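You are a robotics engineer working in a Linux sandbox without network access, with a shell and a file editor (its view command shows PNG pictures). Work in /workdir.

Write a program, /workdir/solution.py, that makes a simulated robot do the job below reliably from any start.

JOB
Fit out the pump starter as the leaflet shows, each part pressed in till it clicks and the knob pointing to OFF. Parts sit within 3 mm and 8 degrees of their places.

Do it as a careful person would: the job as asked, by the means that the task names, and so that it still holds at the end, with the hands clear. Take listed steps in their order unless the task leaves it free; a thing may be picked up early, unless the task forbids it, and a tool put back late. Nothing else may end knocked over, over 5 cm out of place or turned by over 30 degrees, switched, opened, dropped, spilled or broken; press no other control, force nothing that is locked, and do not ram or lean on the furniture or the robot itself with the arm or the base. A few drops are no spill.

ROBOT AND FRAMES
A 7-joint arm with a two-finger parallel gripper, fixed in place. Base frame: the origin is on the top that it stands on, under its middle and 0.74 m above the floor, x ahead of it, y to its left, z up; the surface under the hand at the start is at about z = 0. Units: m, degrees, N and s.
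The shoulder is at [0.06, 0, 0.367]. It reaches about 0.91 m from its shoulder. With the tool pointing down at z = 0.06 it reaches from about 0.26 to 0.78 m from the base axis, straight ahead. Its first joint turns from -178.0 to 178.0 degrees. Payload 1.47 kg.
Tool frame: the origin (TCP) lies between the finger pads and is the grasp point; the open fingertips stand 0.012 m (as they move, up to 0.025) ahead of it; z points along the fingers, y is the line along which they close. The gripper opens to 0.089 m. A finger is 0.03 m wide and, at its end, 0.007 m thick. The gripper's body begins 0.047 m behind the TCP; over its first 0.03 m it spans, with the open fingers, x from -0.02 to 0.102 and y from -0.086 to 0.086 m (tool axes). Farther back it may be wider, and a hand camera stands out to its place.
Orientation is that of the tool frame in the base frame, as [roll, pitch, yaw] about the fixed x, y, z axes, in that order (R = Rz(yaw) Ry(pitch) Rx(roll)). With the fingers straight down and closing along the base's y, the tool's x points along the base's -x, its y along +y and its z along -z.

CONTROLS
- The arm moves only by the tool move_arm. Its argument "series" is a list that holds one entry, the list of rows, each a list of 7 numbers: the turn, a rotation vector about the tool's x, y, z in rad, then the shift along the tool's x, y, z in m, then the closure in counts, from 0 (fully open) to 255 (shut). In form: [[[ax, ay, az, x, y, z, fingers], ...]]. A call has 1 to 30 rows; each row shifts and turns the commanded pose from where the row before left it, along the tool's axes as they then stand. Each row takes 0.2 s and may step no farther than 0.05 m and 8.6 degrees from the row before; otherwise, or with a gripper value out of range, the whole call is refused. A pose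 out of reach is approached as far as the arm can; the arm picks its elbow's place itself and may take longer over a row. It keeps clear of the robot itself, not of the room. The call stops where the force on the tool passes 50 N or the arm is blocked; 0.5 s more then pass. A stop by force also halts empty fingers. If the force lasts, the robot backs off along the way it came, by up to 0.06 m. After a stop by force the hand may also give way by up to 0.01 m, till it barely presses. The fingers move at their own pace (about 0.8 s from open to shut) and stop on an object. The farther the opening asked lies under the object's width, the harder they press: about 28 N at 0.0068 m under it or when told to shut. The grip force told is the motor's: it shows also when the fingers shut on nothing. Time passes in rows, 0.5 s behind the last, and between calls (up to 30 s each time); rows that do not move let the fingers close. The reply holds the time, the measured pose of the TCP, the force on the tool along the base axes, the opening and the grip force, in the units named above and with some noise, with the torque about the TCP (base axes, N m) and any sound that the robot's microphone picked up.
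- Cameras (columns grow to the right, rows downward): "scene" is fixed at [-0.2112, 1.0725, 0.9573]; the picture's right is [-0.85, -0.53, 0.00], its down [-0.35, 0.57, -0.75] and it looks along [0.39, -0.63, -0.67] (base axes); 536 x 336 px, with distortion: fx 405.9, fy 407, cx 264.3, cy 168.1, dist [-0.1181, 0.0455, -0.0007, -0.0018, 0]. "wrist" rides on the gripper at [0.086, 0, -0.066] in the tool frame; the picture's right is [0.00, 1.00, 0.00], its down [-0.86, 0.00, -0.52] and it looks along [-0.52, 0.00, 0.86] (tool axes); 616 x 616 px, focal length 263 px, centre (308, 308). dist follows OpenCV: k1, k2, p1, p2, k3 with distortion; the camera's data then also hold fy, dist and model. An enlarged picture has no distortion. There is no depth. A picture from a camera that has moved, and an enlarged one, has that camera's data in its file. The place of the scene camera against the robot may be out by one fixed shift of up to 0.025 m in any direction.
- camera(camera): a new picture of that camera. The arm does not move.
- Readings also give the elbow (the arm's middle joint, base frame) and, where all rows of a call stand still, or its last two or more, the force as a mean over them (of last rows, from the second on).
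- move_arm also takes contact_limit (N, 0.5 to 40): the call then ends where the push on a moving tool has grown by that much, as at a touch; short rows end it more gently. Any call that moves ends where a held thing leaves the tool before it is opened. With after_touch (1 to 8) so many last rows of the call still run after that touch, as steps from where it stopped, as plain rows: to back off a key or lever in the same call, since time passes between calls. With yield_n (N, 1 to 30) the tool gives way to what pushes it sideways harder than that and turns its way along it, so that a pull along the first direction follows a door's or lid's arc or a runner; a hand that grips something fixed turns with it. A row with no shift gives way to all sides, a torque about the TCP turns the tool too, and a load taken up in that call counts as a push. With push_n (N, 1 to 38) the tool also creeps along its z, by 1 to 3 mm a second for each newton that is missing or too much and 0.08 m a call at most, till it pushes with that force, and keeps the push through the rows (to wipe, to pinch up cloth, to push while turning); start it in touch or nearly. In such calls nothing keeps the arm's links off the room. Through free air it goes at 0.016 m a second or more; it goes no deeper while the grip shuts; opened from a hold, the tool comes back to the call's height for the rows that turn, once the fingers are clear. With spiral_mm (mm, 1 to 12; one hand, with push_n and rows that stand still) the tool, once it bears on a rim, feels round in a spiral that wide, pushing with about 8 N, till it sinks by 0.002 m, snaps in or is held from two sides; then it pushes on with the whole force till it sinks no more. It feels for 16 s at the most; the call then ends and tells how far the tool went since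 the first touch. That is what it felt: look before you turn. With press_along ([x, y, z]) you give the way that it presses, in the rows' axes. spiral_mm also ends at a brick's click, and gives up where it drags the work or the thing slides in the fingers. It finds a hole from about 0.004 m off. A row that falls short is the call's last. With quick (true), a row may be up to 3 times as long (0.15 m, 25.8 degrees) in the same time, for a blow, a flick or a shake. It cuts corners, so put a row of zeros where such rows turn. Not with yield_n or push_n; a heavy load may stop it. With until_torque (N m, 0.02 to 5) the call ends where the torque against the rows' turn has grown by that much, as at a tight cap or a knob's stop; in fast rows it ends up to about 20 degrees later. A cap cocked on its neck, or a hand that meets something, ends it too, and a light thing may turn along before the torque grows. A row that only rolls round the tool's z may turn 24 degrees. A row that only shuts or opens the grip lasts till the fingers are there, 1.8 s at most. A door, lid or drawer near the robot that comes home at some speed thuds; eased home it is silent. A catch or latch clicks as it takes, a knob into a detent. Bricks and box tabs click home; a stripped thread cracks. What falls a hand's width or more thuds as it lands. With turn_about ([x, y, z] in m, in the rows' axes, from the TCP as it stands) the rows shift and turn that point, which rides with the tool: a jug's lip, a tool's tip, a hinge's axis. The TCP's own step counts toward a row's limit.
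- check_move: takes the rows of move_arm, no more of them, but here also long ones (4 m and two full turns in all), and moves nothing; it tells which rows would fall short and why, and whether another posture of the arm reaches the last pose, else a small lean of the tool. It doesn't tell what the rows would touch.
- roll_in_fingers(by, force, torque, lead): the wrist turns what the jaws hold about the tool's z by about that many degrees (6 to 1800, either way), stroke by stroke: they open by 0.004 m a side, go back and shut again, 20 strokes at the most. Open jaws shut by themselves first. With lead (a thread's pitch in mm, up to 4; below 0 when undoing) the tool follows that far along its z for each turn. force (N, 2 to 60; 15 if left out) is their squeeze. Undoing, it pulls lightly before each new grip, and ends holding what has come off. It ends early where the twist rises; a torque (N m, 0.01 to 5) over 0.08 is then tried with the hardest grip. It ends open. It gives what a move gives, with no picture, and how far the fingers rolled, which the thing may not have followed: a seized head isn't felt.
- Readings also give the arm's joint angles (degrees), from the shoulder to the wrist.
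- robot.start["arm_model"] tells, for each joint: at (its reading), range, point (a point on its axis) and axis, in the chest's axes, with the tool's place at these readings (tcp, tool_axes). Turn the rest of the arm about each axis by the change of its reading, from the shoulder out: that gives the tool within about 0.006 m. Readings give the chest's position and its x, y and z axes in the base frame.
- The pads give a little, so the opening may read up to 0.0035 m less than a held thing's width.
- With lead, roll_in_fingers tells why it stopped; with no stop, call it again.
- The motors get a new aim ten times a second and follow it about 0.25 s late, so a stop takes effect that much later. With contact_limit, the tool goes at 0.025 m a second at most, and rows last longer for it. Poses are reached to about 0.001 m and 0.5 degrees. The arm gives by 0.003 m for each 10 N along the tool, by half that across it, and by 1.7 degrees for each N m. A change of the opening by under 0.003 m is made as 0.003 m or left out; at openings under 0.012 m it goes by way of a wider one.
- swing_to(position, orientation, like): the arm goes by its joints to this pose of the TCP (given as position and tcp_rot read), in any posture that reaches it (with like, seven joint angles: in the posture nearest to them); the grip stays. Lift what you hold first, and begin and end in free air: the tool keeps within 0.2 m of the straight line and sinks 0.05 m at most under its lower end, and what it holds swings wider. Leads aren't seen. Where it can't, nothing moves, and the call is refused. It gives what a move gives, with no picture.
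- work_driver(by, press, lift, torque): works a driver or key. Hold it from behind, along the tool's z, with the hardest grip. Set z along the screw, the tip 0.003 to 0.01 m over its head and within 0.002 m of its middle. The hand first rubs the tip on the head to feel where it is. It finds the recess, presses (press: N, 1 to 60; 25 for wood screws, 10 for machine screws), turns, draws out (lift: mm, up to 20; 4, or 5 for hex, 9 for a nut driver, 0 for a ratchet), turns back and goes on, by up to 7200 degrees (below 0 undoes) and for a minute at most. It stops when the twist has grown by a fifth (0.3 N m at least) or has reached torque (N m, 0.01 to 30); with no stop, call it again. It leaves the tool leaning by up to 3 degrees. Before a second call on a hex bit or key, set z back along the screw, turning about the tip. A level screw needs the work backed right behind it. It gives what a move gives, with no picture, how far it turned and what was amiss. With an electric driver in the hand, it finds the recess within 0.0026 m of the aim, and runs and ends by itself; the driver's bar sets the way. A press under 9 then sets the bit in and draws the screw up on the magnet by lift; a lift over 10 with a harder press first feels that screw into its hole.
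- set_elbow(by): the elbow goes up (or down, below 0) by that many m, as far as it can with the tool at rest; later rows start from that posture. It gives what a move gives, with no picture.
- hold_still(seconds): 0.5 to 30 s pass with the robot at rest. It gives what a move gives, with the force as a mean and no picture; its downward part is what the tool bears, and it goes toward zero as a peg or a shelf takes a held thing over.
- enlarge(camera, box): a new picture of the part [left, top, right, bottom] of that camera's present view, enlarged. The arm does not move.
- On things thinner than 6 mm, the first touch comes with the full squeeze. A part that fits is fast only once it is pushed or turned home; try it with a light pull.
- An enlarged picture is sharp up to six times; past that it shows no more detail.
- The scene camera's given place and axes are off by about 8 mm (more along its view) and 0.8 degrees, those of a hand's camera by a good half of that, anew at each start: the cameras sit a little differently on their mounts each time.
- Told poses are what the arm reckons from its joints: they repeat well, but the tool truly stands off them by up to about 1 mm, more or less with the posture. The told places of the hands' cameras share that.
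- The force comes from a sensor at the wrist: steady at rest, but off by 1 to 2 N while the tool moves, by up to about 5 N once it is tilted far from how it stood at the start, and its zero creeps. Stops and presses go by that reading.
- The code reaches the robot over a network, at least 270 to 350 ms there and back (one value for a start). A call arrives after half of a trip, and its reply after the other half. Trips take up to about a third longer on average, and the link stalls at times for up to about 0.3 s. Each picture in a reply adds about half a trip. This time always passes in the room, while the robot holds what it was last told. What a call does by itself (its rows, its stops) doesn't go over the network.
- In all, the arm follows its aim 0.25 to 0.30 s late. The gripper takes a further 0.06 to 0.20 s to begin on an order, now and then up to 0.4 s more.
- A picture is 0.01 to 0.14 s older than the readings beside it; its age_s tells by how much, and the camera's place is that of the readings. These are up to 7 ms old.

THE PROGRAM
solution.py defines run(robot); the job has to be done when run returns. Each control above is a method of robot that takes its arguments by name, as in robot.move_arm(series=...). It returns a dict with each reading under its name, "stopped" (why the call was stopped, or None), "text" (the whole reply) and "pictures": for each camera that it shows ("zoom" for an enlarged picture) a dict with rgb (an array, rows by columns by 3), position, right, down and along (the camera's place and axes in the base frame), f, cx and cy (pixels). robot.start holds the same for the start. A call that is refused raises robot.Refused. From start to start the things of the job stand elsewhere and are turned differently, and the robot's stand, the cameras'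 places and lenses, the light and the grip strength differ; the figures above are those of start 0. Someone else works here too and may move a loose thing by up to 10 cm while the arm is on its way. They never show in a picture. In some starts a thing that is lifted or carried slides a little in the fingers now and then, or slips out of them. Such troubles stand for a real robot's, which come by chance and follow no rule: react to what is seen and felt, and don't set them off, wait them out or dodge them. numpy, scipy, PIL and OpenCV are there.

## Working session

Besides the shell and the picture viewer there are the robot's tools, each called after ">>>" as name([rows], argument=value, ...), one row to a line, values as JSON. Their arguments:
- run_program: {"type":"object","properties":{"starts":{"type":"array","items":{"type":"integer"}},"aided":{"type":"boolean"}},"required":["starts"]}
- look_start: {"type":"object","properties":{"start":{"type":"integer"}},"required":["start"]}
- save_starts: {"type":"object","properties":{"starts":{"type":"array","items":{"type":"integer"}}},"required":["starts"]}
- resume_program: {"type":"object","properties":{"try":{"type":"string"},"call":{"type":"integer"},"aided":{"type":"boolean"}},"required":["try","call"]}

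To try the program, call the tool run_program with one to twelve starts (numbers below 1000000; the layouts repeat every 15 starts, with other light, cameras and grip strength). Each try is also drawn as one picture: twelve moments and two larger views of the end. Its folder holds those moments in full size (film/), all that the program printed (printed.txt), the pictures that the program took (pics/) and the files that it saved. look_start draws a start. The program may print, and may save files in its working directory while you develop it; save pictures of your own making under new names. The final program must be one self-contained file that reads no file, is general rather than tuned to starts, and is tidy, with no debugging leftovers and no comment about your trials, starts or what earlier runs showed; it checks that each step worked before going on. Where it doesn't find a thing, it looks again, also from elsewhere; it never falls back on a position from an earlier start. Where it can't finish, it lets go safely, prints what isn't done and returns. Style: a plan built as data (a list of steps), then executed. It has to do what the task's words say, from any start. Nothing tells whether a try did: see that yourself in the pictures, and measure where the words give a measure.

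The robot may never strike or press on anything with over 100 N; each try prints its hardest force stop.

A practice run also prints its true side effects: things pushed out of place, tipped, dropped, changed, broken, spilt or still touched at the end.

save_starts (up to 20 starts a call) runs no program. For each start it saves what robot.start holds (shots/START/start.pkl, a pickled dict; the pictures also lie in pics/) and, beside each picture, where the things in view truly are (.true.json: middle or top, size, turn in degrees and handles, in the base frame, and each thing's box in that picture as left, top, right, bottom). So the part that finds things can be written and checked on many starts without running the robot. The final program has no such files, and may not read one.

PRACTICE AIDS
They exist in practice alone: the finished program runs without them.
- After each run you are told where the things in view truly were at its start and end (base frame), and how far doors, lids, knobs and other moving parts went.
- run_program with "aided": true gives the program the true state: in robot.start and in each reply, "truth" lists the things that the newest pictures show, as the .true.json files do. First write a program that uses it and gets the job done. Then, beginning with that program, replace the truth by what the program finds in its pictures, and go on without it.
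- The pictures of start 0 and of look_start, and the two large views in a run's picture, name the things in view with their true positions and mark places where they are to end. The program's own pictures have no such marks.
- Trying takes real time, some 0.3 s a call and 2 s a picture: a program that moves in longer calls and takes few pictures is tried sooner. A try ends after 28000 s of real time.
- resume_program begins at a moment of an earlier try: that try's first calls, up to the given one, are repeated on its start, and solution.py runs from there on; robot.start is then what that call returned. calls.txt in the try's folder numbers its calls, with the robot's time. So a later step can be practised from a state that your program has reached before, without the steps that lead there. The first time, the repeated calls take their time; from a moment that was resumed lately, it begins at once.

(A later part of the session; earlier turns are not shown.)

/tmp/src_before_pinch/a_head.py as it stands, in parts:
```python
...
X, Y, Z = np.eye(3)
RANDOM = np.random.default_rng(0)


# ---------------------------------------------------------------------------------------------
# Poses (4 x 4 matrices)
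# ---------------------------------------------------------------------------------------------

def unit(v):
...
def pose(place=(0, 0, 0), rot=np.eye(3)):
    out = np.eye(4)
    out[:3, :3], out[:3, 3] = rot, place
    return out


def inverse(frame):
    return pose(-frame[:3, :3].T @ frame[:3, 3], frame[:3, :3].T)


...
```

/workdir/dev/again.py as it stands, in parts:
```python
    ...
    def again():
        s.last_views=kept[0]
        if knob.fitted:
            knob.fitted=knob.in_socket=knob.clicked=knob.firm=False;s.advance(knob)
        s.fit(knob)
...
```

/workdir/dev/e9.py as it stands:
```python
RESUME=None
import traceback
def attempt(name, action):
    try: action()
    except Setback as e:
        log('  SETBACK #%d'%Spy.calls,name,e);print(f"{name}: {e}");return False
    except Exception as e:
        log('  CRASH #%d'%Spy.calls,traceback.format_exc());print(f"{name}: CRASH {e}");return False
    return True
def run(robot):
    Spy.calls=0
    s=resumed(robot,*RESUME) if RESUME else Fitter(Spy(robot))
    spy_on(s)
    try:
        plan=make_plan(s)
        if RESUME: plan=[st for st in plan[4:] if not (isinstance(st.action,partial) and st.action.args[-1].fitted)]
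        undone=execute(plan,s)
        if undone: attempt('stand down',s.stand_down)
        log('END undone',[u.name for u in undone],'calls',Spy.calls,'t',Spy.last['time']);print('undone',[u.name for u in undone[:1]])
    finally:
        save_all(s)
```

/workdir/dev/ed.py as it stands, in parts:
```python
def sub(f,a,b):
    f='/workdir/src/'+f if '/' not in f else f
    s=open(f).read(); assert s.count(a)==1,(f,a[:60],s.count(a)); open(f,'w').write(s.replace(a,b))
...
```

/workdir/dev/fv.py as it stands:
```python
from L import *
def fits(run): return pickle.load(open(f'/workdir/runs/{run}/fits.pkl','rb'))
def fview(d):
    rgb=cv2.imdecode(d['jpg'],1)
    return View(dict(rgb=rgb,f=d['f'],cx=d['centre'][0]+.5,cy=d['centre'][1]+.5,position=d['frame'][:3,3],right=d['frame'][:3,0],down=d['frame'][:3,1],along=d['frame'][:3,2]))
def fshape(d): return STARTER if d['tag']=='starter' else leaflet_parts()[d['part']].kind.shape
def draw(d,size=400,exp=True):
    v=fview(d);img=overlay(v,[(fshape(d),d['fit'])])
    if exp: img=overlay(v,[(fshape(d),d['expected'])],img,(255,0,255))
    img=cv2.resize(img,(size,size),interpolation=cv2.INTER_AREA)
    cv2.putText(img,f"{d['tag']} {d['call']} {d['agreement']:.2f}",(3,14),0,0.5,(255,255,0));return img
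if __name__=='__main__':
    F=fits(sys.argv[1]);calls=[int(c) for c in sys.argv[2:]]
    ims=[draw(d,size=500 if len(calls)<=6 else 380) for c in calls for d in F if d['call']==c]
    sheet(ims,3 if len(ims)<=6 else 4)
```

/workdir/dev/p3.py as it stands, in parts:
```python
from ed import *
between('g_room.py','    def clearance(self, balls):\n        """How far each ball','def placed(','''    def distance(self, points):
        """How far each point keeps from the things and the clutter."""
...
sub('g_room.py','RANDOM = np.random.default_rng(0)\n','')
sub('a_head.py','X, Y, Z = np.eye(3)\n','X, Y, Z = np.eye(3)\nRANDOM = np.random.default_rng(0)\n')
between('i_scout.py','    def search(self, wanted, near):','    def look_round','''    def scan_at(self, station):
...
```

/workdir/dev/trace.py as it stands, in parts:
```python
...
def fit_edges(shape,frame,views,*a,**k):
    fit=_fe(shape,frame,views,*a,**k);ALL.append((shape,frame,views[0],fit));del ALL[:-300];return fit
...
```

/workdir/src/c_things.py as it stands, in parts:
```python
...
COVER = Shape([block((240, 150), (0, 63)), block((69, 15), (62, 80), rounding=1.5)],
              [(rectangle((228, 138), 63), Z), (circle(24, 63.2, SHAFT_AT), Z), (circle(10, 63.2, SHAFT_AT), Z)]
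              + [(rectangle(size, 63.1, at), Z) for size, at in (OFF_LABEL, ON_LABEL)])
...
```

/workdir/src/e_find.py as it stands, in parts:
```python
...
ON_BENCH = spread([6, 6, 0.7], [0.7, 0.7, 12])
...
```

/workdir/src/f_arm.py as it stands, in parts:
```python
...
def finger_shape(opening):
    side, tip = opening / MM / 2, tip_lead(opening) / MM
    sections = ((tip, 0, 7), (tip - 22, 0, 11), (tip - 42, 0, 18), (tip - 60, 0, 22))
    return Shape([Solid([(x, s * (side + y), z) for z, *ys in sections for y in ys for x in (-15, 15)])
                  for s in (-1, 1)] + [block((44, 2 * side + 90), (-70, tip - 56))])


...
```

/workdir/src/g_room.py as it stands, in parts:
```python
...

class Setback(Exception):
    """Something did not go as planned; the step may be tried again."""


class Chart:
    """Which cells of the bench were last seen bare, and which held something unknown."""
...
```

```bash
cd /workdir/dev; cat > /tmp/x.py <<'EOF'
from ed import *
sub('g_room.py','''class Setback(Exception):
    """Something did not go as planned; the step may be tried again."""


''','')
sub('a_head.py','''RANDOM = np.random.default_rng(0)

''','''RANDOM = np.random.default_rng(0)


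class Setback(Exception):
    """Something did not go as planned; the step may be tried again."""

''')
EOF
PYTHONPATH=.:$PYTHONPATH python3 /tmp/x.py; ./mk.sh; awk 'length>120{print FILENAME": "FNR}' ../solution.py; python3 -m pyflakes ../solution.py 2>&1 | head; python3 - <<'EOF'
import ast,re,collections
src=open('/workdir/solution.py').read()
t=ast.parse(src)
names=collections.Counter(re.findall(r'[A-Za-z_]\w*',src))
defs=[n.name for n in ast.walk(t) if isinstance(n,(ast.FunctionDef,ast.ClassDef))]
defs+=[n.id for n in ast.walk(t) if isinstance(n,ast.Name) and isinstance(n.ctx,ast.Store)]
defs+=[n.attr for n in ast.walk(t) if isinstance(n,ast.Attribute) and isinstance(n.ctx,ast.Store)]
defs+=[a.asname or a.name for n in ast.walk(t) if isinstance(n,(ast.Import,ast.ImportFrom)) for a in n.names]
print([d for d in set(defs) if names[d]<2])
for f in ast.walk(t):
    if isinstance(f,ast.FunctionDef):
        loads={n.id for n in ast.walk(f) if isinstance(n,ast.Name) and isinstance(n.ctx,ast.Load)}
        st={n.id for n in ast.walk(f) if isinstance(n,ast.Name) and isinstance(n.ctx,ast.Store)}|{a.arg for a in f.args.args}
        u=st-loads-{'_','self'}
        if u: print(f.name,u)
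EOF
./mk.sh trace.py e9.py
```

```text
python3.13: No module named pyflakes
[]
```

>>> run_program(starts=[100,101,102,103,104,105,106,107,108,109,110,111])

```text
start 100: the program ran to its end; ended at 1488 s after 959 calls; force stops 0; side effects: none; picture: runs/040_start100/film.png
truly, at the start (base frame, m): black start capacitor middle [0.198, 0.468, 0.018], turned 65.0 degrees; silver run capacitor middle [0.444, 0.097, 0.014], turned 68.0 degrees; orange plug-in relay middle [0.354, 0.393, 0.011], turned -84.0 degrees; green overload trip middle [0.324, 0.635, 0.013], turned -1.0 degrees; cartridge fuse middle [0.228, 0.06, 0.007], turned -163.0 degrees; cartridge fuse middle [0.221, 0.583, 0.007], turned 101.0 degrees; red link plug middle [0.186, 0.183, 0.007], turned 27.0 degrees; yellow link plug middle [0.393, 0.491, 0.007], turned -163.0 degrees; blue link plug middle [0.428, 0.283, 0.007], turned -98.0 degrees; clear starter cover middle [0.239, -0.14, 0.04], turned -106.0 degrees; black pointer knob middle [0.442, -0.061, 0.008], turned -108.0 degrees; pump starter leaflet middle [0.596, 0.214, 0.133], turned -90.0 degrees
truly, at the end (base frame, m): black start capacitor middle [0.356, 0.254, 0.041], turned -15.0 degrees; silver run capacitor middle [0.356, 0.198, 0.038], turned -101.0 degrees; orange plug-in relay middle [0.356, 0.145, 0.034], turned -90.0 degrees; green overload trip middle [0.356, 0.089, 0.033], turned -91.0 degrees; cartridge fuse middle [0.289, 0.264, 0.023], turned -90.0 degrees; cartridge fuse middle [0.289, 0.228, 0.023], turned 90.0 degrees; red link plug middle [0.289, 0.187, 0.026], turned -90.0 degrees; yellow link plug middle [0.289, 0.153, 0.026], turned 90.0 degrees; blue link plug middle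 [0.289, 0.119, 0.026], turned -88.0 degrees; clear starter cover middle [0.32, 0.17, 0.054], turned -90.0 degrees; black pointer knob middle [0.291, 0.079, 0.085], turned -90.0 degrees; pump starter leaflet middle [0.596, 0.214, 0.133], turned -90.0 degrees
undone []

start 101: the program ran to its end; ended at 1412 s after 967 calls; force stops 0; side effects: none; picture: runs/040_start101/film.png
truly, at the start (base frame, m): black start capacitor middle [0.698, -0.341, 0.018], turned 27.0 degrees; silver run capacitor middle [0.798, -0.196, 0.014], turned -100.0 degrees; orange plug-in relay middle [0.717, -0.232, 0.011], turned 18.0 degrees; green overload trip middle [0.822, -0.32, 0.013], turned 120.0 degrees; cartridge fuse middle [0.531, -0.098, 0.007], turned -104.0 degrees; cartridge fuse middle [0.792, -0.389, 0.007], turned 87.0 degrees; red link plug middle [0.473, -0.165, 0.007], turned -93.0 degrees; yellow link plug middle [0.578, -0.177, 0.007], turned -71.0 degrees; blue link plug middle [0.632, -0.119, 0.007], turned 115.0 degrees; clear starter cover middle [0.206, -0.322, 0.04], turned -155.0 degrees; black pointer knob middle [0.252, -0.147, 0.008], turned -125.0 degrees; wound spare stator middle [0.03, -0.6, 0.029], turned -160.0 degrees; pump starter leaflet middle [0.513, -0.572, 0.133], turned -179.0 degrees
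truly, at the end (base frame, m): black start capacitor middle [0.554, -0.306, 0.04], turned -105.0 degrees; silver run capacitor middle [0.498, -0.306, 0.037], turned 60.0 degrees; orange plug-in relay middle [0.445, -0.306, 0.034], turned 180.0 degrees; green overload trip middle [0.389, -0.306, 0.033], turned -180.0 degrees; cartridge fuse middle [0.564, -0.239, 0.023], turned -180.0 degrees; cartridge fuse middle [0.528, -0.239, 0.023], turned 0.0 degrees; red link plug middle [0.487, -0.239, 0.026], turned 0.0 degrees; yellow link plug middle [0.453, -0.239, 0.026], turned 0.0 degrees; blue link plug middle [0.419, -0.239, 0.026], turned 0.0 degrees; clear starter cover middle [0.47, -0.27, 0.054], turned -180.0 degrees; black pointer knob middle [0.379, -0.241, 0.085], turned 179.0 degrees; pump starter leaflet middle [0.513, -0.572, 0.133], turned -179.0 degrees
undone []

start 102: the program ran to its end; ended at 1336 s after 887 calls; force stops 0; side effects: none; picture: runs/040_start102/film.png
truly, at the start (base frame, m): black start capacitor middle [0.614, 0.176, 0.018], turned -1.0 degrees; silver run capacitor middle [0.602, -0.003, 0.014], turned 111.0 degrees; orange plug-in relay middle [0.615, 0.316, 0.011], turned -133.0 degrees; green overload trip middle [0.71, 0.143, 0.013], turned 167.0 degrees; cartridge fuse middle [0.551, 0.14, 0.007], turned -102.0 degrees; cartridge fuse middle [0.697, 0.247, 0.007], turned -119.0 degrees; red link plug middle [0.354, 0.352, 0.007], turned 23.0 degrees; yellow link plug middle [0.571, 0.285, 0.007], turned -146.0 degrees; blue link plug middle [0.629, 0.091, 0.007], turned -130.0 degrees; clear starter cover middle [0.285, -0.229, 0.04], turned -125.0 degrees; black pointer knob middle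 [0.243, 0.073, 0.008], turned -162.0 degrees; pump starter leaflet middle [0.645, -0.166, 0.133], turned -136.0 degrees
truly, at the end (base frame, m): black start capacitor middle [0.537, 0.034, 0.04], turned -90.0 degrees; silver run capacitor middle [0.498, -0.006, 0.037], turned 155.0 degrees; orange plug-in relay middle [0.46, -0.043, 0.034], turned -135.0 degrees; green overload trip middle [0.421, -0.083, 0.033], turned -134.0 degrees; cartridge fuse middle [0.497, 0.088, 0.023], turned -135.0 degrees; cartridge fuse middle [0.472, 0.063, 0.023], turned -135.0 degrees; red link plug middle [0.443, 0.034, 0.026], turned -135.0 degrees; yellow link plug middle [0.419, 0.01, 0.026], turned -135.0 degrees; blue link plug middle [0.395, -0.014, 0.026], turned 45.0 degrees; clear starter cover middle [0.453, 0.0, 0.054], turned -135.0 degrees; black pointer knob middle [0.367, -0.043, 0.085], turned -135.0 degrees; pump starter leaflet middle [0.645, -0.166, 0.133], turned -136.0 degrees
undone []

start 103: the program ran to its end; ended at 1348 s after 912 calls; force stops 0; side effects: none; picture: runs/040_start103/film.png
truly, at the start (base frame, m): black start capacitor middle [0.604, -0.313, 0.018], turned -32.0 degrees; silver run capacitor middle [0.541, -0.399, 0.014], turned -156.0 degrees; orange plug-in relay middle [0.64, -0.476, 0.011], turned 146.0 degrees; green overload trip middle [0.449, -0.358, 0.013], turned -144.0 degrees; cartridge fuse middle [0.525, -0.297, 0.007], turned -90.0 degrees; cartridge fuse middle [0.401, -0.2, 0.007], turned 33.0 degrees; red link plug middle [0.722, -0.406, 0.007], turned 50.0 degrees; yellow link plug middle [0.642, -0.116, 0.007], turned -1.0 degrees; blue link plug middle [0.303, -0.136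, 0.007], turned 68.0 degrees; clear starter cover middle [-0.037, -0.399, 0.04], turned -171.0 degrees; black pointer knob middle [0.232, -0.44, 0.008], turned -98.0 degrees
truly, at the end (base frame, m): black start capacitor middle [0.354, -0.356, 0.04], turned -105.0 degrees; silver run capacitor middle [0.298, -0.356, 0.037], turned 1.0 degrees; orange plug-in relay middle [0.245, -0.356, 0.034], turned 180.0 degrees; green overload trip middle [0.189, -0.356, 0.033], turned 180.0 degrees; cartridge fuse middle [0.328, -0.29, 0.023], turned -180.0 degrees; cartridge fuse middle [0.364, -0.29, 0.023], turned 0.0 degrees; red link plug middle [0.287, -0.289, 0.026], turned 0.0 degrees; yellow link plug middle [0.253, -0.289, 0.026], turned 179.0 degrees; blue link plug middle [0.219, -0.289, 0.026], turned 0.0 degrees; clear starter cover middle [0.27, -0.32, 0.054], turned 180.0 degrees; black pointer knob middle [0.179, -0.291, 0.085], turned -180.0 degrees; pump starter leaflet middle [0.268, -0.621, 0.133], turned -179.0 degrees
undone []

start 104: the program ran to its end; ended at 1343 s after 898 calls; force stops 0; side effects: none; picture: runs/040_start104/film.png
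truly, at the start (base frame, m): black start capacitor middle [0.622, 0.321, 0.018], turned -152.0 degrees; silver run capacitor middle [0.544, 0.182, 0.014], turned 73.0 degrees; orange plug-in relay middle [0.854, 0.085, 0.011], turned 108.0 degrees; green overload trip middle [0.462, 0.267, 0.013], turned 110.0 degrees; cartridge fuse middle [0.317, 0.093, 0.007], turned 118.0 degrees; cartridge fuse middle [0.713, 0.29, 0.007], turned 132.0 degrees; red link plug middle [0.384, 0.32, 0.007], turned -114.0 degrees; yellow link plug middle [0.654, 0.174, 0.007], turned -49.0 degrees; blue link plug middle [0.72, 0.181, 0.007], turned 49.0 degrees; clear starter cover middle [0.268, -0.166, 0.04], turned -154.0 degrees; black pointer knob middle [0.373, 0.062, 0.008], turned -169.0 degrees; pump starter leaflet middle [0.629, -0.171, 0.133], turned -136.0 degrees
truly, at the end (base frame, m): black start capacitor middle [0.572, 0.069, 0.04], turned 75.0 degrees; silver run capacitor middle [0.533, 0.03, 0.037], turned 126.0 degrees; orange plug-in relay middle [0.495, -0.008, 0.034], turned 45.0 degrees; green overload trip middle [0.456, -0.047, 0.033], turned -135.0 degrees; cartridge fuse middle [0.533, 0.123, 0.023], turned 45.0 degrees; cartridge fuse middle [0.507, 0.098, 0.023], turned 45.0 degrees; red link plug middle [0.478, 0.069, 0.026], turned -136.0 degrees; yellow link plug middle [0.454, 0.045, 0.026], turned -136.0 degrees; blue link plug middle [0.43, 0.021, 0.026], turned 45.0 degrees; clear starter cover middle [0.488, 0.035, 0.054], turned -135.0 degrees; black pointer knob middle [0.403, -0.008, 0.085], turned -134.0 degrees; pump starter leaflet middle [0.629, -0.171, 0.133], turned -136.0 degrees
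fit the red link plug: the arm stopped on its way (the held thing left the tool; the commanded pose is now the measured one)
fit the cover: it has slipped out of the fingers
undone []

start 105: the program ran to its end; ended at 1662 s after 1021 calls; force stops 0; side effects: none; picture: runs/040_start105/film.png
truly, at the start (base frame, m): black start capacitor middle [0.414, 0.443, 0.018], turned -111.0 degrees; silver run capacitor middle [0.419, 0.186, 0.014], turned 164.0 degrees; orange plug-in relay middle [0.18, 0.513, 0.011], turned -44.0 degrees; green overload trip middle [0.333, 0.397, 0.013], turned 174.0 degrees; cartridge fuse middle [0.191, 0.274, 0.007], turned 46.0 degrees; cartridge fuse middle [0.261, 0.551, 0.007], turned 90.0 degrees; red link plug middle [0.173, 0.188, 0.007], turned 10.0 degrees; yellow link plug middle [0.369, 0.314, 0.007], turned 57.0 degrees; blue link plug middle [0.581, 0.457, 0.007], turned -101.0 degrees; clear starter cover middle [0.243, -0.089, 0.04], turned -104.0 degrees; black pointer knob middle [0.378, -0.003, 0.008], turned 13.0 degrees
truly, at the end (base frame, m): black start capacitor middle [0.356, 0.254, 0.04], turned 150.0 degrees; silver run capacitor middle [0.356, 0.198, 0.037], turned 19.0 degrees; orange plug-in relay middle [0.356, 0.145, 0.035], turned -90.0 degrees; green overload trip middle [0.356, 0.089, 0.033], turned -89.0 degrees; cartridge fuse middle [0.289, 0.228, 0.023], turned 90.0 degrees; cartridge fuse middle [0.289, 0.264, 0.023], turned 90.0 degrees; red link plug middle [0.289, 0.187, 0.026], turned 90.0 degrees; yellow link plug middle [0.289, 0.153, 0.026], turned 91.0 degrees; blue link plug middle [0.289, 0.119, 0.026], turned 90.0 degrees; clear starter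 cover middle [0.32, 0.17, 0.054], turned -90.0 degrees; black pointer knob middle [0.291, 0.079, 0.085], turned -90.0 degrees; pump starter leaflet middle [0.596, 0.12, 0.133], turned -99.0 degrees
fit the overload trip: it is not where it was
fit the knob, pointing to OFF: it has turned too far in the fingers
undone []

start 106: the program ran to its end; ended at 1436 s after 950 calls; force stops 0; side effects: none; picture: runs/040_start106/film.png
truly, at the start (base frame, m): black start capacitor middle [0.644, -0.294, 0.018], turned -42.0 degrees; silver run capacitor middle [0.56, -0.233, 0.014], turned 1.0 degrees; orange plug-in relay middle [0.617, -0.033, 0.011], turned -76.0 degrees; green overload trip middle [0.707, -0.462, 0.013], turned -69.0 degrees; cartridge fuse middle [0.599, -0.14, 0.007], turned 47.0 degrees; cartridge fuse middle [0.763, -0.236, 0.007], turned 88.0 degrees; red link plug middle [0.463, -0.151, 0.007], turned -24.0 degrees; yellow link plug middle [0.643, -0.216, 0.007], turned -38.0 degrees; blue link plug middle [0.582, -0.39, 0.007], turned 131.0 degrees; clear starter cover middle [0.126, -0.333, 0.04], turned 160.0 degrees; black pointer knob middle [0.309, -0.166, 0.008], turned 66.0 degrees
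truly, at the end (base frame, m): black start capacitor middle [0.504, -0.306, 0.04], turned 16.0 degrees; silver run capacitor middle [0.448, -0.306, 0.037], turned 51.0 degrees; orange plug-in relay middle [0.395, -0.306, 0.034], turned 0.0 degrees; green overload trip middle [0.339, -0.306, 0.033], turned 180.0 degrees; cartridge fuse middle [0.514, -0.24, 0.023], turned 0.0 degrees; cartridge fuse middle [0.478, -0.24, 0.024], turned 0.0 degrees; red link plug middle [0.437, -0.239, 0.026], turned 179.0 degrees; yellow link plug middle [0.403, -0.239, 0.026], turned 180.0 degrees; blue link plug middle [0.369, -0.239, 0.026], turned 0.0 degrees; clear starter cover middle [0.42, -0.27, 0.054], turned 180.0 degrees; black pointer knob middle [0.329, -0.241, 0.085], turned -180.0 degrees; pump starter leaflet middle [0.42, -0.559, 0.133], turned 180.0 degrees
fit the knob, pointing to OFF: it has turned too far in the fingers
undone []

start 107: the program ran to its end; ended at 1246 s after 883 calls; force stops 0; side effects: none; picture: runs/040_start107/film.png
truly, at the start (base frame, m): black start capacitor middle [0.679, 0.447, 0.018], turned 29.0 degrees; silver run capacitor middle [0.389, 0.3, 0.014], turned 100.0 degrees; orange plug-in relay middle [0.694, 0.266, 0.011], turned 156.0 degrees; green overload trip middle [0.571, 0.316, 0.013], turned -140.0 degrees; cartridge fuse middle [0.387, 0.17, 0.007], turned -75.0 degrees; cartridge fuse middle [0.741, 0.379, 0.007], turned 54.0 degrees; red link plug middle [0.685, 0.142, 0.007], turned -170.0 degrees; yellow link plug middle [0.838, 0.15, 0.007], turned -29.0 degrees; blue link plug middle [0.492, 0.253, 0.007], turned -176.0 degrees; clear starter cover middle [0.329, -0.105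, 0.04], turned -123.0 degrees; black pointer knob middle [0.307, 0.175, 0.008], turned -145.0 degrees; pump starter leaflet middle [0.679, -0.124, 0.133], turned -136.0 degrees
truly, at the end (base frame, m): black start capacitor middle [0.573, 0.14, 0.04], turned 150.0 degrees; silver run capacitor middle [0.533, 0.1, 0.037], turned 74.0 degrees; orange plug-in relay middle [0.495, 0.063, 0.034], turned -135.0 degrees; green overload trip middle [0.456, 0.023, 0.033], turned -135.0 degrees; cartridge fuse middle [0.533, 0.194, 0.023], turned -135.0 degrees; cartridge fuse middle [0.507, 0.169, 0.023], turned 45.0 degrees; red link plug middle [0.478, 0.14, 0.026], turned 45.0 degrees; yellow link plug middle [0.454, 0.116, 0.026], turned -135.0 degrees; blue link plug middle [0.43, 0.092, 0.026], turned 45.0 degrees; clear starter cover middle [0.488, 0.106, 0.054], turned -135.0 degrees; black pointer knob middle [0.403, 0.063, 0.085], turned -135.0 degrees; pump starter leaflet middle [0.679, -0.124, 0.133], turned -136.0 degrees
undone []

start 108: the program ran to its end; ended at 1596 s after 1054 calls; force stops 0; side effects: none; picture: runs/040_start108/film.png
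truly, at the start (base frame, m): black start capacitor middle [0.014, -0.194, 0.018], turned 55.0 degrees; silver run capacitor middle [0.154, -0.193, 0.014], turned -104.0 degrees; orange plug-in relay middle [0.32, -0.141, 0.011], turned 136.0 degrees; green overload trip middle [0.495, -0.229, 0.013], turned -148.0 degrees; cartridge fuse middle [0.223, -0.371, 0.007], turned -69.0 degrees; cartridge fuse middle [0.168, 0.091, 0.007], turned 74.0 degrees; red link plug middle [0.276, -0.309, 0.007], turned 6.0 degrees; yellow link plug middle [0.257, -0.128, 0.007], turned 114.0 degrees; blue link plug middle [0.293, 0.083, 0.007], turned -48.0 degrees; clear starter cover middle [0.553, -0.542, 0.04], turned -19.0 degrees; black pointer knob middle [0.582, -0.308, 0.008], turned 148.0 degrees
truly, at the end (base frame, m): black start capacitor middle [0.355, -0.205, 0.04], turned -9.0 degrees; silver run capacitor middle [0.395, -0.244, 0.037], turned 79.0 degrees; orange plug-in relay middle [0.432, -0.282, 0.035], turned 135.0 degrees; green overload trip middle [0.472, -0.322, 0.033], turned -45.0 degrees; cartridge fuse middle [0.3, -0.246, 0.024], turned -45.0 degrees; cartridge fuse middle [0.326, -0.271, 0.023], turned -45.0 degrees; red link plug middle [0.355, -0.3, 0.026], turned -45.0 degrees; yellow link plug middle [0.379, -0.324, 0.026], turned -46.0 degrees; blue link plug middle [0.403, -0.348, 0.026], turned 135.0 degrees; clear starter cover middle [0.389, -0.29, 0.054], turned -45.0 degrees; black pointer knob middle [0.433, -0.375, 0.085], turned -45.0 degrees; pump starter leaflet middle [0.608, -0.081, 0.133], turned -47.0 degrees
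fit the start capacitor: it has slipped out of the fingers
fit the blue link plug: the arm stopped on its way (the held thing left the tool; the commanded pose is now the measured one)
fit the cover: it has slipped out of the fingers
undone []

start 109: the program ran to its end; ended at 1396 s after 954 calls; force stops 0; side effects: none; picture: runs/040_start109/film.png
truly, at the start (base frame, m): black start capacitor middle [0.283, 0.085, 0.018], turned 101.0 degrees; silver run capacitor middle [0.386, -0.011, 0.014], turned 174.0 degrees; orange plug-in relay middle [0.366, 0.34, 0.011], turned -128.0 degrees; green overload trip middle [0.287, 0.248, 0.013], turned 56.0 degrees; cartridge fuse middle [0.486, -0.218, 0.007], turned -96.0 degrees; cartridge fuse middle [0.204, -0.018, 0.007], turned -28.0 degrees; red link plug middle [0.413, 0.124, 0.007], turned 143.0 degrees; yellow link plug middle [0.391, 0.181, 0.007], turned 124.0 degrees; blue link plug middle [0.23, 0.138, 0.007], turned -81.0 degrees; clear starter cover middle [0.806, -0.252, 0.04], turned -55.0 degrees; black pointer knob middle [0.509, -0.328, 0.008], turned 175.0 degrees
truly, at the end (base frame, m): black start capacitor middle [0.496, 0.007, 0.04], turned -45.0 degrees; silver run capacitor middle [0.536, -0.032, 0.037], turned -105.0 degrees; orange plug-in relay middle [0.573, -0.07, 0.035], turned -45.0 degrees; green overload trip middle [0.613, -0.109, 0.033], turned -46.0 degrees; cartridge fuse middle [0.442, -0.033, 0.023], turned -45.0 degrees; cartridge fuse middle [0.468, -0.058, 0.023], turned -45.0 degrees; red link plug middle [0.496, -0.087, 0.026], turned 135.0 degrees; yellow link plug middle [0.52, -0.112, 0.026], turned 135.0 degrees; blue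 link plug middle [0.545, -0.136, 0.026], turned -45.0 degrees; clear starter cover middle [0.53, -0.078, 0.054], turned -45.0 degrees; black pointer knob middle [0.574, -0.163, 0.085], turned -45.0 degrees; pump starter leaflet middle [0.675, 0.139, 0.133], turned -42.0 degrees
fit the cover: it does not stand in its socket
undone []

start 110: the program ran to its end; ended at 1285 s after 854 calls; force stops 0; side effects: none; picture: runs/040_start110/film.png
truly, at the start (base frame, m): black start capacitor middle [0.661, -0.128, 0.018], turned 93.0 degrees; silver run capacitor middle [0.343, -0.316, 0.014], turned 88.0 degrees; orange plug-in relay middle [0.723, 0.001, 0.011], turned -162.0 degrees; green overload trip middle [0.59, -0.361, 0.013], turned -3.0 degrees; cartridge fuse middle [0.475, 0.023, 0.007], turned -169.0 degrees; cartridge fuse middle [0.522, -0.369, 0.007], turned -43.0 degrees; red link plug middle [0.635, -0.293, 0.007], turned -180.0 degrees; yellow link plug middle [0.833, -0.103, 0.007], turned -14.0 degrees; blue link plug middle [0.704, -0.232, 0.007], turned 72.0 degrees; clear starter cover middle [0.055, -0.266, 0.04], turned 163.0 degrees; black pointer knob middle [0.348, -0.024, 0.008], turned -100.0 degrees
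truly, at the end (base frame, m): black start capacitor middle [0.454, -0.256, 0.04], turned -104.0 degrees; silver run capacitor middle [0.398, -0.256, 0.037], turned -131.0 degrees; orange plug-in relay middle [0.345, -0.256, 0.034], turned -180.0 degrees; green overload trip middle [0.289, -0.256, 0.033], turned -180.0 degrees; cartridge fuse middle [0.464, -0.19, 0.023], turned -180.0 degrees; cartridge fuse middle [0.428, -0.189, 0.023], turned 0.0 degrees; red link plug middle [0.387, -0.189, 0.026], turned 0.0 degrees; yellow link plug middle [0.353, -0.189, 0.026], turned 180.0 degrees; blue link plug middle [0.319, -0.189, 0.026], turned 0.0 degrees; clear starter cover middle [0.37, -0.22, 0.054], turned -180.0 degrees; black pointer knob middle [0.279, -0.191, 0.085], turned 180.0 degrees; pump starter leaflet middle [0.329, -0.522, 0.133], turned 179.0 degrees
undone []

start 111: the program ran to its end; ended at 1398 s after 929 calls; force stops 1, the hardest at 50 N; side effects: none; picture: runs/040_start111/film.png
truly, at the start (base frame, m): black start capacitor middle [0.468, -0.172, 0.018], turned 103.0 degrees; silver run capacitor middle [0.491, 0.017, 0.014], turned -149.0 degrees; orange plug-in relay middle [0.691, -0.35, 0.011], turned 57.0 degrees; green overload trip middle [0.498, -0.071, 0.013], turned 42.0 degrees; cartridge fuse middle [0.675, -0.111, 0.007], turned 146.0 degrees; cartridge fuse middle [0.259, -0.369, 0.007], turned 119.0 degrees; red link plug middle [0.797, -0.196, 0.007], turned 156.0 degrees; yellow link plug middle [0.608, -0.172, 0.007], turned -64.0 degrees; blue link plug middle [0.315, -0.175, 0.007], turned 170.0 degrees; clear starter cover middle [0.034, -0.262, 0.04], turned 171.0 degrees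; black pointer knob middle [0.429, -0.387, 0.008], turned 162.0 degrees
truly, at the end (base frame, m): black start capacitor middle [0.454, -0.306, 0.04], turned 83.0 degrees; silver run capacitor middle [0.398, -0.306, 0.037], turned -14.0 degrees; orange plug-in relay middle [0.345, -0.306, 0.034], turned 0.0 degrees; green overload trip middle [0.289, -0.306, 0.033], turned 180.0 degrees; cartridge fuse middle [0.428, -0.24, 0.023], turned 180.0 degrees; cartridge fuse middle [0.464, -0.24, 0.023], turned -180.0 degrees; red link plug middle [0.387, -0.239, 0.026], turned 179.0 degrees; yellow link plug middle [0.353, -0.239, 0.026], turned 179.0 degrees; blue link plug middle [0.319, -0.239, 0.026], turned 0.0 degrees; clear starter cover middle [0.37, -0.27, 0.054], turned -180.0 degrees; black pointer knob middle [0.279, -0.241, 0.085], turned 177.0 degrees; pump starter leaflet middle [0.238, -0.536, 0.133], turned 175.0 degrees
undone []
```

```bash
cd /workdir/dev; for s in 109; do grep -n "== cover" -A28 ../runs/040_start$s/trace.txt | cut -c1-210; done; echo; grep -n "== knob" -A16 ../runs/040_start111/trace.txt | tail -14| cut -c1-330; grep -n "50\|passed" ../runs/040_start111/trace.txt | grep -i "stopped" | cut -c1-250; echo;  for s in 105 106; do grep "== knob" -A30 ../runs/040_start$s/trace.txt | tail -22 | cut -c1-150; done
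```

```text
127:== cover call 712
128- move #716 SEAT 26>25 w15 skew0 c0.9 from [ 0.8  -0.25] to [ 0.53 -0.08]
129-  confirm #720 a0.74 s0.68 [-0.54 0.06 -0.24 0.44 0.43 0.05]
130-  first #724 a0.74 s0.65 a0 0.74 w16.1 [-0.38 0.49 0.58 -0.18 -0.20 -0.00]
131-  hold #728 a0.73 s0.66 a0 0.71 w16.1 same
132-  hold #731 a0.75 s0.67 a0 0.72 w16.1 same
133-  starter #732 a0.68 s0.38 [0.04 0.02 -0.02 0.01 -0.01 -0.05]
134-  press #735 from [0.13 0.12 10.72 0.20 -0.07 0.10]
135-     10.6:7 10.5:5 10.4:8 -> none [0.03 0.12 10.42 0.46 -0.33 -0.13] F [ 0.6 -0.2 -1. ]
136-  inspect #740 a0.65 s0.66 [-0.38 0.15 10.59 -1.55 -1.25 -0.34]
137-  hold #742 a0.62 s0.67 a0 0.31 w16.1 [2.77 0.75 1.13 0.10 2.61 0.43]
138-  starter #743 a0.58 s0.40 [-0.08 -0.11 -0.00 -0.00 0.00 -0.04]
139-  press #748 from [0.28 -0.21 10.30 0.26 -0.28 0.15]
140-     10.3:5 10.1:8 -> none [0.18 -0.21 10.00 0.13 -0.15 0.17] F [0. 0. 0.]
141-   #752 t1108 move_arm the tool went since the first touch: [-0.0026, -0.0031, -0.0008] F [0.3, -2.3, 5.1]
142-  press #753 from [-3.52 -2.91 9.70 0.27 -0.01 0.07]
143-     9.5:7 -> none [-2.32 -1.61 9.40 0.61 -0.19 0.62] F [-0.5  0.1  0.1]
144-  inspect #756 a0.33 s0.67 [-0.05 -0.27 9.87 -0.06 -0.21 0.93]
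145-  hold #758 a0.71 s0.67 a0 0.23 w16.1 [1.01 -0.35 -0.78 -0.45 2.82 -0.45]
146-  starter #759 a0.58 s0.38 [-0.01 -0.16 -0.06 -0.00 -0.01 -0.07]
147-  press #764 from [0.38 0.07 12.01 -0.24 -0.24 0.16]
148-     9.9:1 9.8:6 9.7:8(4) -> none [-0.42 0.67 9.71 0.73 0.06 0.22] F [-0.3 -0.6 -0.3]
149-   #769 t1134 move_arm the tool went since the first touch: [-0.0023, 0.007, -0.0052] / stopped in row 5: it sank and bears again, or is held from two sides; the commanded pose is now the measured one F [0.
150-  press #770 from [-2.52 7.67 4.61 4.87 3.52 -3.51]
151-     4.3:5 4.2:11 4.1:15(4) 4.0:18 3.8:23 3.6:27 3.4:30 3.3:35(5) 3.2:37 3.1:43(4) 3.3:43 3.1:44 -> none [-2.82 8.07 3.31 3.86 1.52 -3.55] F [ 0.8 -0.4  2.3]
152-  inspect #784 a0.25 s0.63 [-0.04 -0.02 6.06 -1.03 0.91 -0.94]
153-  inspect #787 a0.29 s0.81 [0.15 -0.15 5.20 -1.10 0.78 -1.24]
154-  LOSE cover #787 [ 0.53 -0.08  0.02]
155-  SETBACK #787 fit the cover it does not stand in its socket

153- move #841 SEAT -0>-0 w26 skew0 c0.9 from [ 0.43 -0.38] to [ 0.28 -0.24]
154-  confirm #846 a0.99 s0.99 [0.02 0.01 -0.24 0.04 -0.16 -0.11]
155-  first #850 a0.97 s0.75 a0 0.97 w25.9 [-0.71 -0.43 0.78 -0.16 -0.03 0.02]
156-  hold #855 a1.00 s0.75 a0 1.00 w25.9 same
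157-  hold #858 a1.00 s0.75 a0 1.00 w25.9 same
158-  starter #859 a0.70 s0.34 [-0.06 -0.22 0.14 0.00 0.02 -0.02]
159-  press #860 from [0.08 0.13 10.56 0.07 0.18 -0.06]
160-     8.3:-0 5.7:0 3.2:0 2.0:0 1.3:0 1.2:3 1.1:6 1.1:5 1.1:8 1.1:9 1.0:12 1.0:14 1.0:17 1.0:18 1.0:20 0.9:20 0.8:22 -0.3:22 -> none [-0.32 0.43 -0.14 -0.35 -0.48 -0.06] F [-0.1  0.3  0.8]
161-  inspect #880 a1.00 s0.75 [0.07 0.12 1.09 0.09 -0.16 0.70]
162-  inspect #883 a0.99 s1.00 [0.25 -0.13 1.20 -0.27 -0.14 0.77]
163-  press #887 from [-0.31 0.21 12.21 -0.09 -0.04 -0.36]
164-     10.0:0 7.9:-0 4.5:-0 2.5:0 1.4:-0 0.8:1 0.7:5 0.7:6 0.6:9 0.6:10 0.5:12 0.6:12 0.5:14 0.5:17 0.5:18 0.4:21 0.4:23 0.4:25 0.3:26 0.3:26 -0.5:27* -> CLICK [-0.51 1.11 -0.19 -0.04 -0.13 -0.26] F [0.6 0.  0.5]
165-  inspect #912 a0.97 s1.00 [-0.09 0.08 -0.19 -0.86 -0.52 -2.02]
166-END undone [] calls 929 t 1397.6
54:   #319 t481 move_arm stopped in row 1: the force on the tool passed its limit at 50 N (the readings are from after the stop); the commanded pose is now the measured one F [-0.2, -0.7, 0.1]

   #918 t1505 move_arm stopped in row 27: FORCE F [0.3, 0.4, 0.5]
  LOSE knob #920 [ 0.4  -0.15  0.  ]
 move #926 SEAT -25>-25 w26 skew0 c1.5 from [ 0.4  -0.15] to [0.29 0.08]
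  confirm #930 a1.00 s1.00 [-0.24 -0.17 -0.45 -0.11 -0.22 -0.22]
  first #934 a0.99 s0.82 a0 0.99 w26.0 [0.81 0.03 1.22 0.04 0.20 0.17]
   #937 POSTURE [ 14.  -2.  -0. 154.   8.  53.   9.] [-0.2, -2.2, 14.7, 153.7, 8.3, 53.1, 7.9]
  hold #938 a0.98 s0.82 a0 0.98 w26.0 same
  hold #941 a0.98 s0.82 a0 0.98 w26.0 same
  starter #942 a0.79 s0.25 [0.06 0.01 -0.27 0.04 -0.01 0.03]
  press #943 from [-0.14 -0.07 10.58 0.00 -0.10 0.25]
     9.0:4 8.9:7 -> none [0.46 -0.17 8.88 -0.09 0.10 0.29] F [-0.5 -0.2  0.6]
  inspect #947 a1.00 s0.81 [-0.06 -0.17 8.54 -0.13 0.63 0.12]
  hold #949 a0.98 s0.82 a0 0.98 w26.0 same
  starter #950 a0.78 s0.26 [-0.08 -0.00 -0.17 0.03 -0.01 -0.03]
  press #955 from [0.19 -0.02 10.36 -0.08 0.10 0.35]
     8.3:0 5.7:0 3.2:0 2.0:0 1.4:1 1.3:4 1.3:4 1.2:8 1.2:10 1.1:14 1.1:16 1.1:20 1.0:22 0.7:24 0.4:24 -> none [0.29 -0.32 0.56 -0.08 -0.30 -0.15] F [0
  inspect #972 a0.98 s0.81 [-0.00 -0.19 0.77 0.03 0.46 0.04]
  inspect #975 a0.98 s1.00 [0.02 -0.10 0.82 -0.01 -0.49 0.11]
  press #981 from [-0.08 -0.30 11.96 0.08 0.05 -0.13]
     10.0:0 7.4:0 5.1:0 1.8:0 0.9:0 0.8:0 0.7:4 0.6:7 0.6:9 0.5:13 0.4:15 0.4:14 0.4:17 0.3:20 0.2:23 0.1:26(4) -0.8:25* -> CLICK [-1.38 -1.10 -0.54 0
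  inspect #1002 a0.99 s0.98 [-0.48 -0.71 -0.71 0.19 -0.50 0.26]
END undone [] calls 1021 t 1661.9
  hold #827 a1.00 s0.73 a0 0.32 w30.8 [-4.02 -0.14 0.53 0.15 -1.72 -0.71]
 move #832 SEAT 0>-0 w26 skew0 c0.6 from [ 0.37 -0.1 ] to [ 0.33 -0.24]
  confirm #837 a0.99 s1.00 [-0.12 -0.00 -0.19 -0.07 -0.06 0.16]
  first #841 a0.98 s0.74 a0 0.98 w26.0 [-1.18 -0.14 0.72 0.06 0.08 0.17]
  hold #847 a0.98 s0.72 a0 0.40 w25.6 [-0.39 0.02 -0.17 0.17 0.11 13.03]
  SETBACK #847 fit the knob, pointing to OFF it has turned too far in the fingers
   #853 t1296 move_arm stopped in row 30: FORCE F [-0.2, -0.4, 0.4]
  LOSE knob #855 [ 0.44 -0.1   0.  ]
 move #858 SEAT 0>-0 w26 skew0 c0.2 from [ 0.44 -0.1 ] to [ 0.33 -0.24]
  confirm #861 a0.99 s1.00 [0.01 -0.11 -0.21 0.14 -0.01 -0.01]
  first #865 a0.99 s0.75 a0 0.99 w26.0 [0.61 -0.10 1.56 -0.14 0.14 0.39]
  hold #869 a0.99 s0.75 a0 0.99 w26.0 same
  hold #872 a0.99 s0.75 a0 0.99 w26.0 same
  starter #873 a0.65 s0.41 [0.06 -0.15 -0.07 0.01 -0.01 0.11]
  press #876 from [0.28 0.29 10.42 0.04 -0.03 0.03]
     8.2:0 5.1:0 3.0:0 1.8:0 0.8:0 0.5:5 0.5:3 0.5:5 0.5:7 0.5:10 0.4:12 0.4:15 0.4:13 0.4:16 0.3:18 0.3:20 0.1:22 -0.3:23 -0.4:23 -> none [-0.12 0.59
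  inspect #897 a0.98 s0.74 [0.12 -0.09 0.63 0.11 0.07 0.14]
  inspect #900 a0.99 s1.00 [0.32 -0.06 0.63 0.60 0.29 0.20]
  press #904 from [-0.06 -0.39 11.90 -0.10 -0.30 -0.06]
     9.4:0 6.9:0 4.2:-0 1.9:0 1.0:0 0.5:2 0.5:3 0.4:6 0.4:8 0.4:9 0.6:11 0.5:14 0.5:15 0.5:15 0.5:17 0.4:20 0.4:21 0.4:24 0.3:27 0.3:28 0.2:30 0.2:30 
  inspect #931 a0.99 s1.00 [0.01 -0.08 -0.88 0.38 0.19 0.21]
END undone [] calls 950 t 1436.3
```

```bash
cd /workdir/dev; sed -n 156,185p ../runs/040_start109/trace.txt | cut -c1-210; sed -n 46,58p ../runs/040_start111/trace.txt | cut -c1-330; OMP_NUM_THREADS=1 python3 fv.py 040_start109 720 724 731 740 742 758
```

```text
   #802 POSTURE [-25.   3.   4. 120.  12.  72.  20.] [-7.9, 2.8, -13.5, 119.8, 12.7, 72.0, 19.7]
  TILTED #805 a0.87 s1.00 up [-0.  0.  1.] at [ 0.53 -0.07  0.02] near [ 0.53 -0.08  0.05] 28s
 move #805 SEAT -0>-0 w15 skew0 c0.1 from [ 0.53 -0.07] to [ 0.53 -0.08]
  confirm #808 a0.93 s0.86 [-0.13 -0.47 0.26 -0.15 -0.13 -0.04]
  first #812 a0.91 s0.56 a0 0.91 w16.1 [-2.01 0.17 0.24 -0.03 -0.40 0.05]
  hold #815 a0.93 s0.55 a0 0.93 w16.1 same
  hold #818 a0.92 s0.55 a0 0.92 w16.1 same
  starter #819 a0.45 s0.46 [-0.10 -0.32 -0.01 0.01 0.00 -0.07]
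  press #820 from [-0.05 0.06 9.85 0.26 0.02 -0.19]
     7.2:0 4.0:0 1.9:0 0.5:3 0.4:9 0.4:12 0.3:18(5) 0.3:20 0.2:26 0.2:29 -0.6:31* -> CLICK [-0.65 0.16 -0.55 0.05 -0.47 -0.19] F [ 1.5 -0.3  2.3]
  inspect #835 a0.95 s0.87 [0.15 -0.13 -0.15 -0.10 -0.11 -0.18]
== knob call 849
 move #853 SEAT 0>-0 w26 skew0 c0.5 from [ 0.51 -0.33] to [ 0.57 -0.16]
  confirm #857 a0.99 s1.00 [0.01 0.17 -0.29 -0.07 0.03 5.95]
  first #861 a0.99 s0.77 a0 0.99 w26.0 [0.10 0.08 0.83 0.09 0.14 0.62]
  hold #867 a1.00 s0.77 a0 1.00 w26.0 same
  hold #870 a1.00 s0.77 a0 1.00 w26.0 same
  starter #871 a0.60 s0.35 [-0.24 -0.14 0.01 0.00 -0.00 0.01]
  press #874 from [0.33 0.15 10.17 0.09 0.17 0.03]
     8.8:1 8.8:6 8.8:7 4.7:0 2.0:1 1.1:1 1.1:3 1.0:4 0.8:6 0.8:6 0.8:7 0.7:9 0.7:10 0.7:11 0.7:13 0.6:15 0.6:16 0.6:16 0.6:16 0.5:19 0.4:20 0.4:21 0.3:22 -0.0:23 -0.4:23 -> none [-0.47 -0.65 -0.23 -0.40 -1.04 0
  inspect #901 a0.94 s0.77 [0.03 -0.79 0.46 0.99 -1.03 0.07]
  inspect #904 a1.00 s1.00 [-0.04 -0.73 0.89 0.64 -0.35 0.32]
  press #908 from [-0.08 -0.08 12.20 0.07 -0.07 0.26]
     9.8:-0 7.7:-0 5.0:-0 1.7:-0 1.2:-0 0.9:1 0.9:2 0.8:4 0.8:5 0.8:7 0.8:9 0.8:8 0.7:10 0.7:12 0.7:13 0.7:14 0.7:15 0.5:17 0.5:18 0.5:17 0.5:19 0.5:20 0.5:22 0.4:24 0.4:25 0.3:26 -0.4:27* -> CLICK [-0.78 0.62 
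  inspect #939 a0.99 s1.00 [-0.28 -0.52 -0.92 -0.11 -0.24 0.65]
END undone [] calls 954 t 1396.3
  hold #287 a1.00 s0.46 a0 1.00 w22.1 same
  hold #290 a1.00 s0.46 a0 1.00 w22.1 same
  starter #291 a0.99 s0.47 [0.00 0.22 0.04 -0.00 0.01 0.03]
  press #294 from [0.14 0.31 12.71 -0.04 0.14 0.20]
     10.4:-0 9.2:3 8.0:6 7.8:7 7.8:6 7.5:8 -> none [-0.76 0.41 7.51 -0.24 -0.16 0.00] F [-0.3  0.5  0.7]
  inspect #302 a1.00 s0.50 [-0.25 0.10 7.45 -0.81 -1.04 0.38]
  inspect #305 a1.00 s0.94 [-0.24 0.28 6.42 -0.34 -1.81 0.02]
  press #309 from [-0.08 -0.34 13.61 -0.10 0.01 -0.26]
   #319 t481 move_arm stopped in row 1: the force on the tool passed its limit at 50 N (the readings are from after the stop); the commanded pose is now the measured one F [-0.2, -0.7, 0.1]
     11.8:0 9.5:-0 7.5:3 7.5:7 6.1:10 5.4:14 5.2:18 4.3:21 3.9:26 0.1:-0* -> CLICK [-0.48 -1.34 0.01 -0.31 -0.49 -0.16] F [-0.3  0.4  0.4]
  inspect #323 a0.99 s0.83 [-0.17 0.24 -1.42 0.30 -2.16 0.03]
== overload trip call 336
 move #340 bench -25>65 w32 skew0 c1.6 from [ 0.49 -0.05] to [ 0.52 -0.13]
```

View /tmp/a.png

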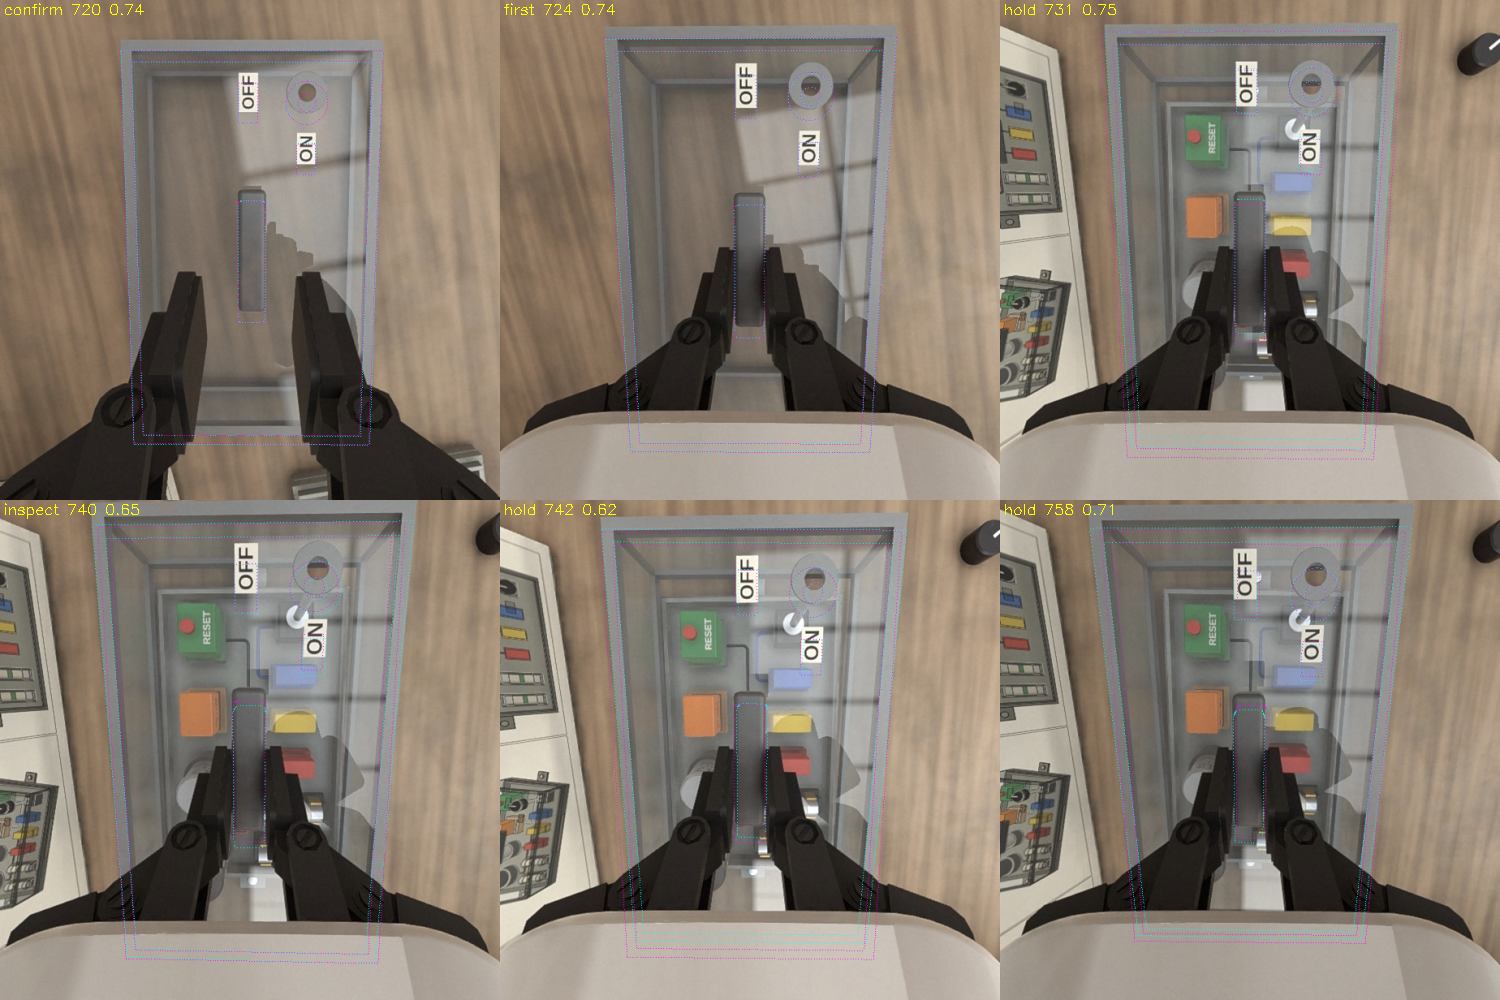

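```bash
cd /workdir/dev; cat > /tmp/cv.py <<'EOF'
from fv import *
import glob,os,time
for p in sorted(glob.glob('/workdir/runs/0[34][0-9]_*/fits.pkl')):
    run=p.split('/')[-2]
    try: F=[d for d in fits(run) if d['part']==9 and d['tag'] in('confirm',)]
    except Exception: continue
    out=[]
    for d in F[:3]:
        v=fview(d);v.screens=[(finger_shape(d['opening']),d['tool'])]
        held=d['fit'];t=time.time()
        fs=[fit_edges(COVER,held@pose([x,y,0]),[v],ON_BENCH,(2,1,0.6)) for x,y in itertools.product((0,-.006,.006),repeat=2)]
        f=max(fs,key=lambda f:f.agreement)
        s=inverse(held)@f.frame
        if np.linalg.norm(s[:3,3])>1e-3 or d['agreement']<0.85:
            out.append('#%d %.2f>%.2f %s %.1fs'%(d['call'],d['agreement'],f.agreement,np.round(s[:3,3]*1e3,1),time.time()-t))
    print(run,*out) if out else print('.',end='')
EOF
OMP_NUM_THREADS=1 PYTHONPATH=.:$PYTHONPATH python3 /tmp/cv.py
```

```text
......................033_start96 #958 0.71>0.97 [ 6.   0.1 -0.1] 0.1s
..................040_start109 #720 0.74>0.95 [ 6.1  0.  -0. ] 0.1s
..
```

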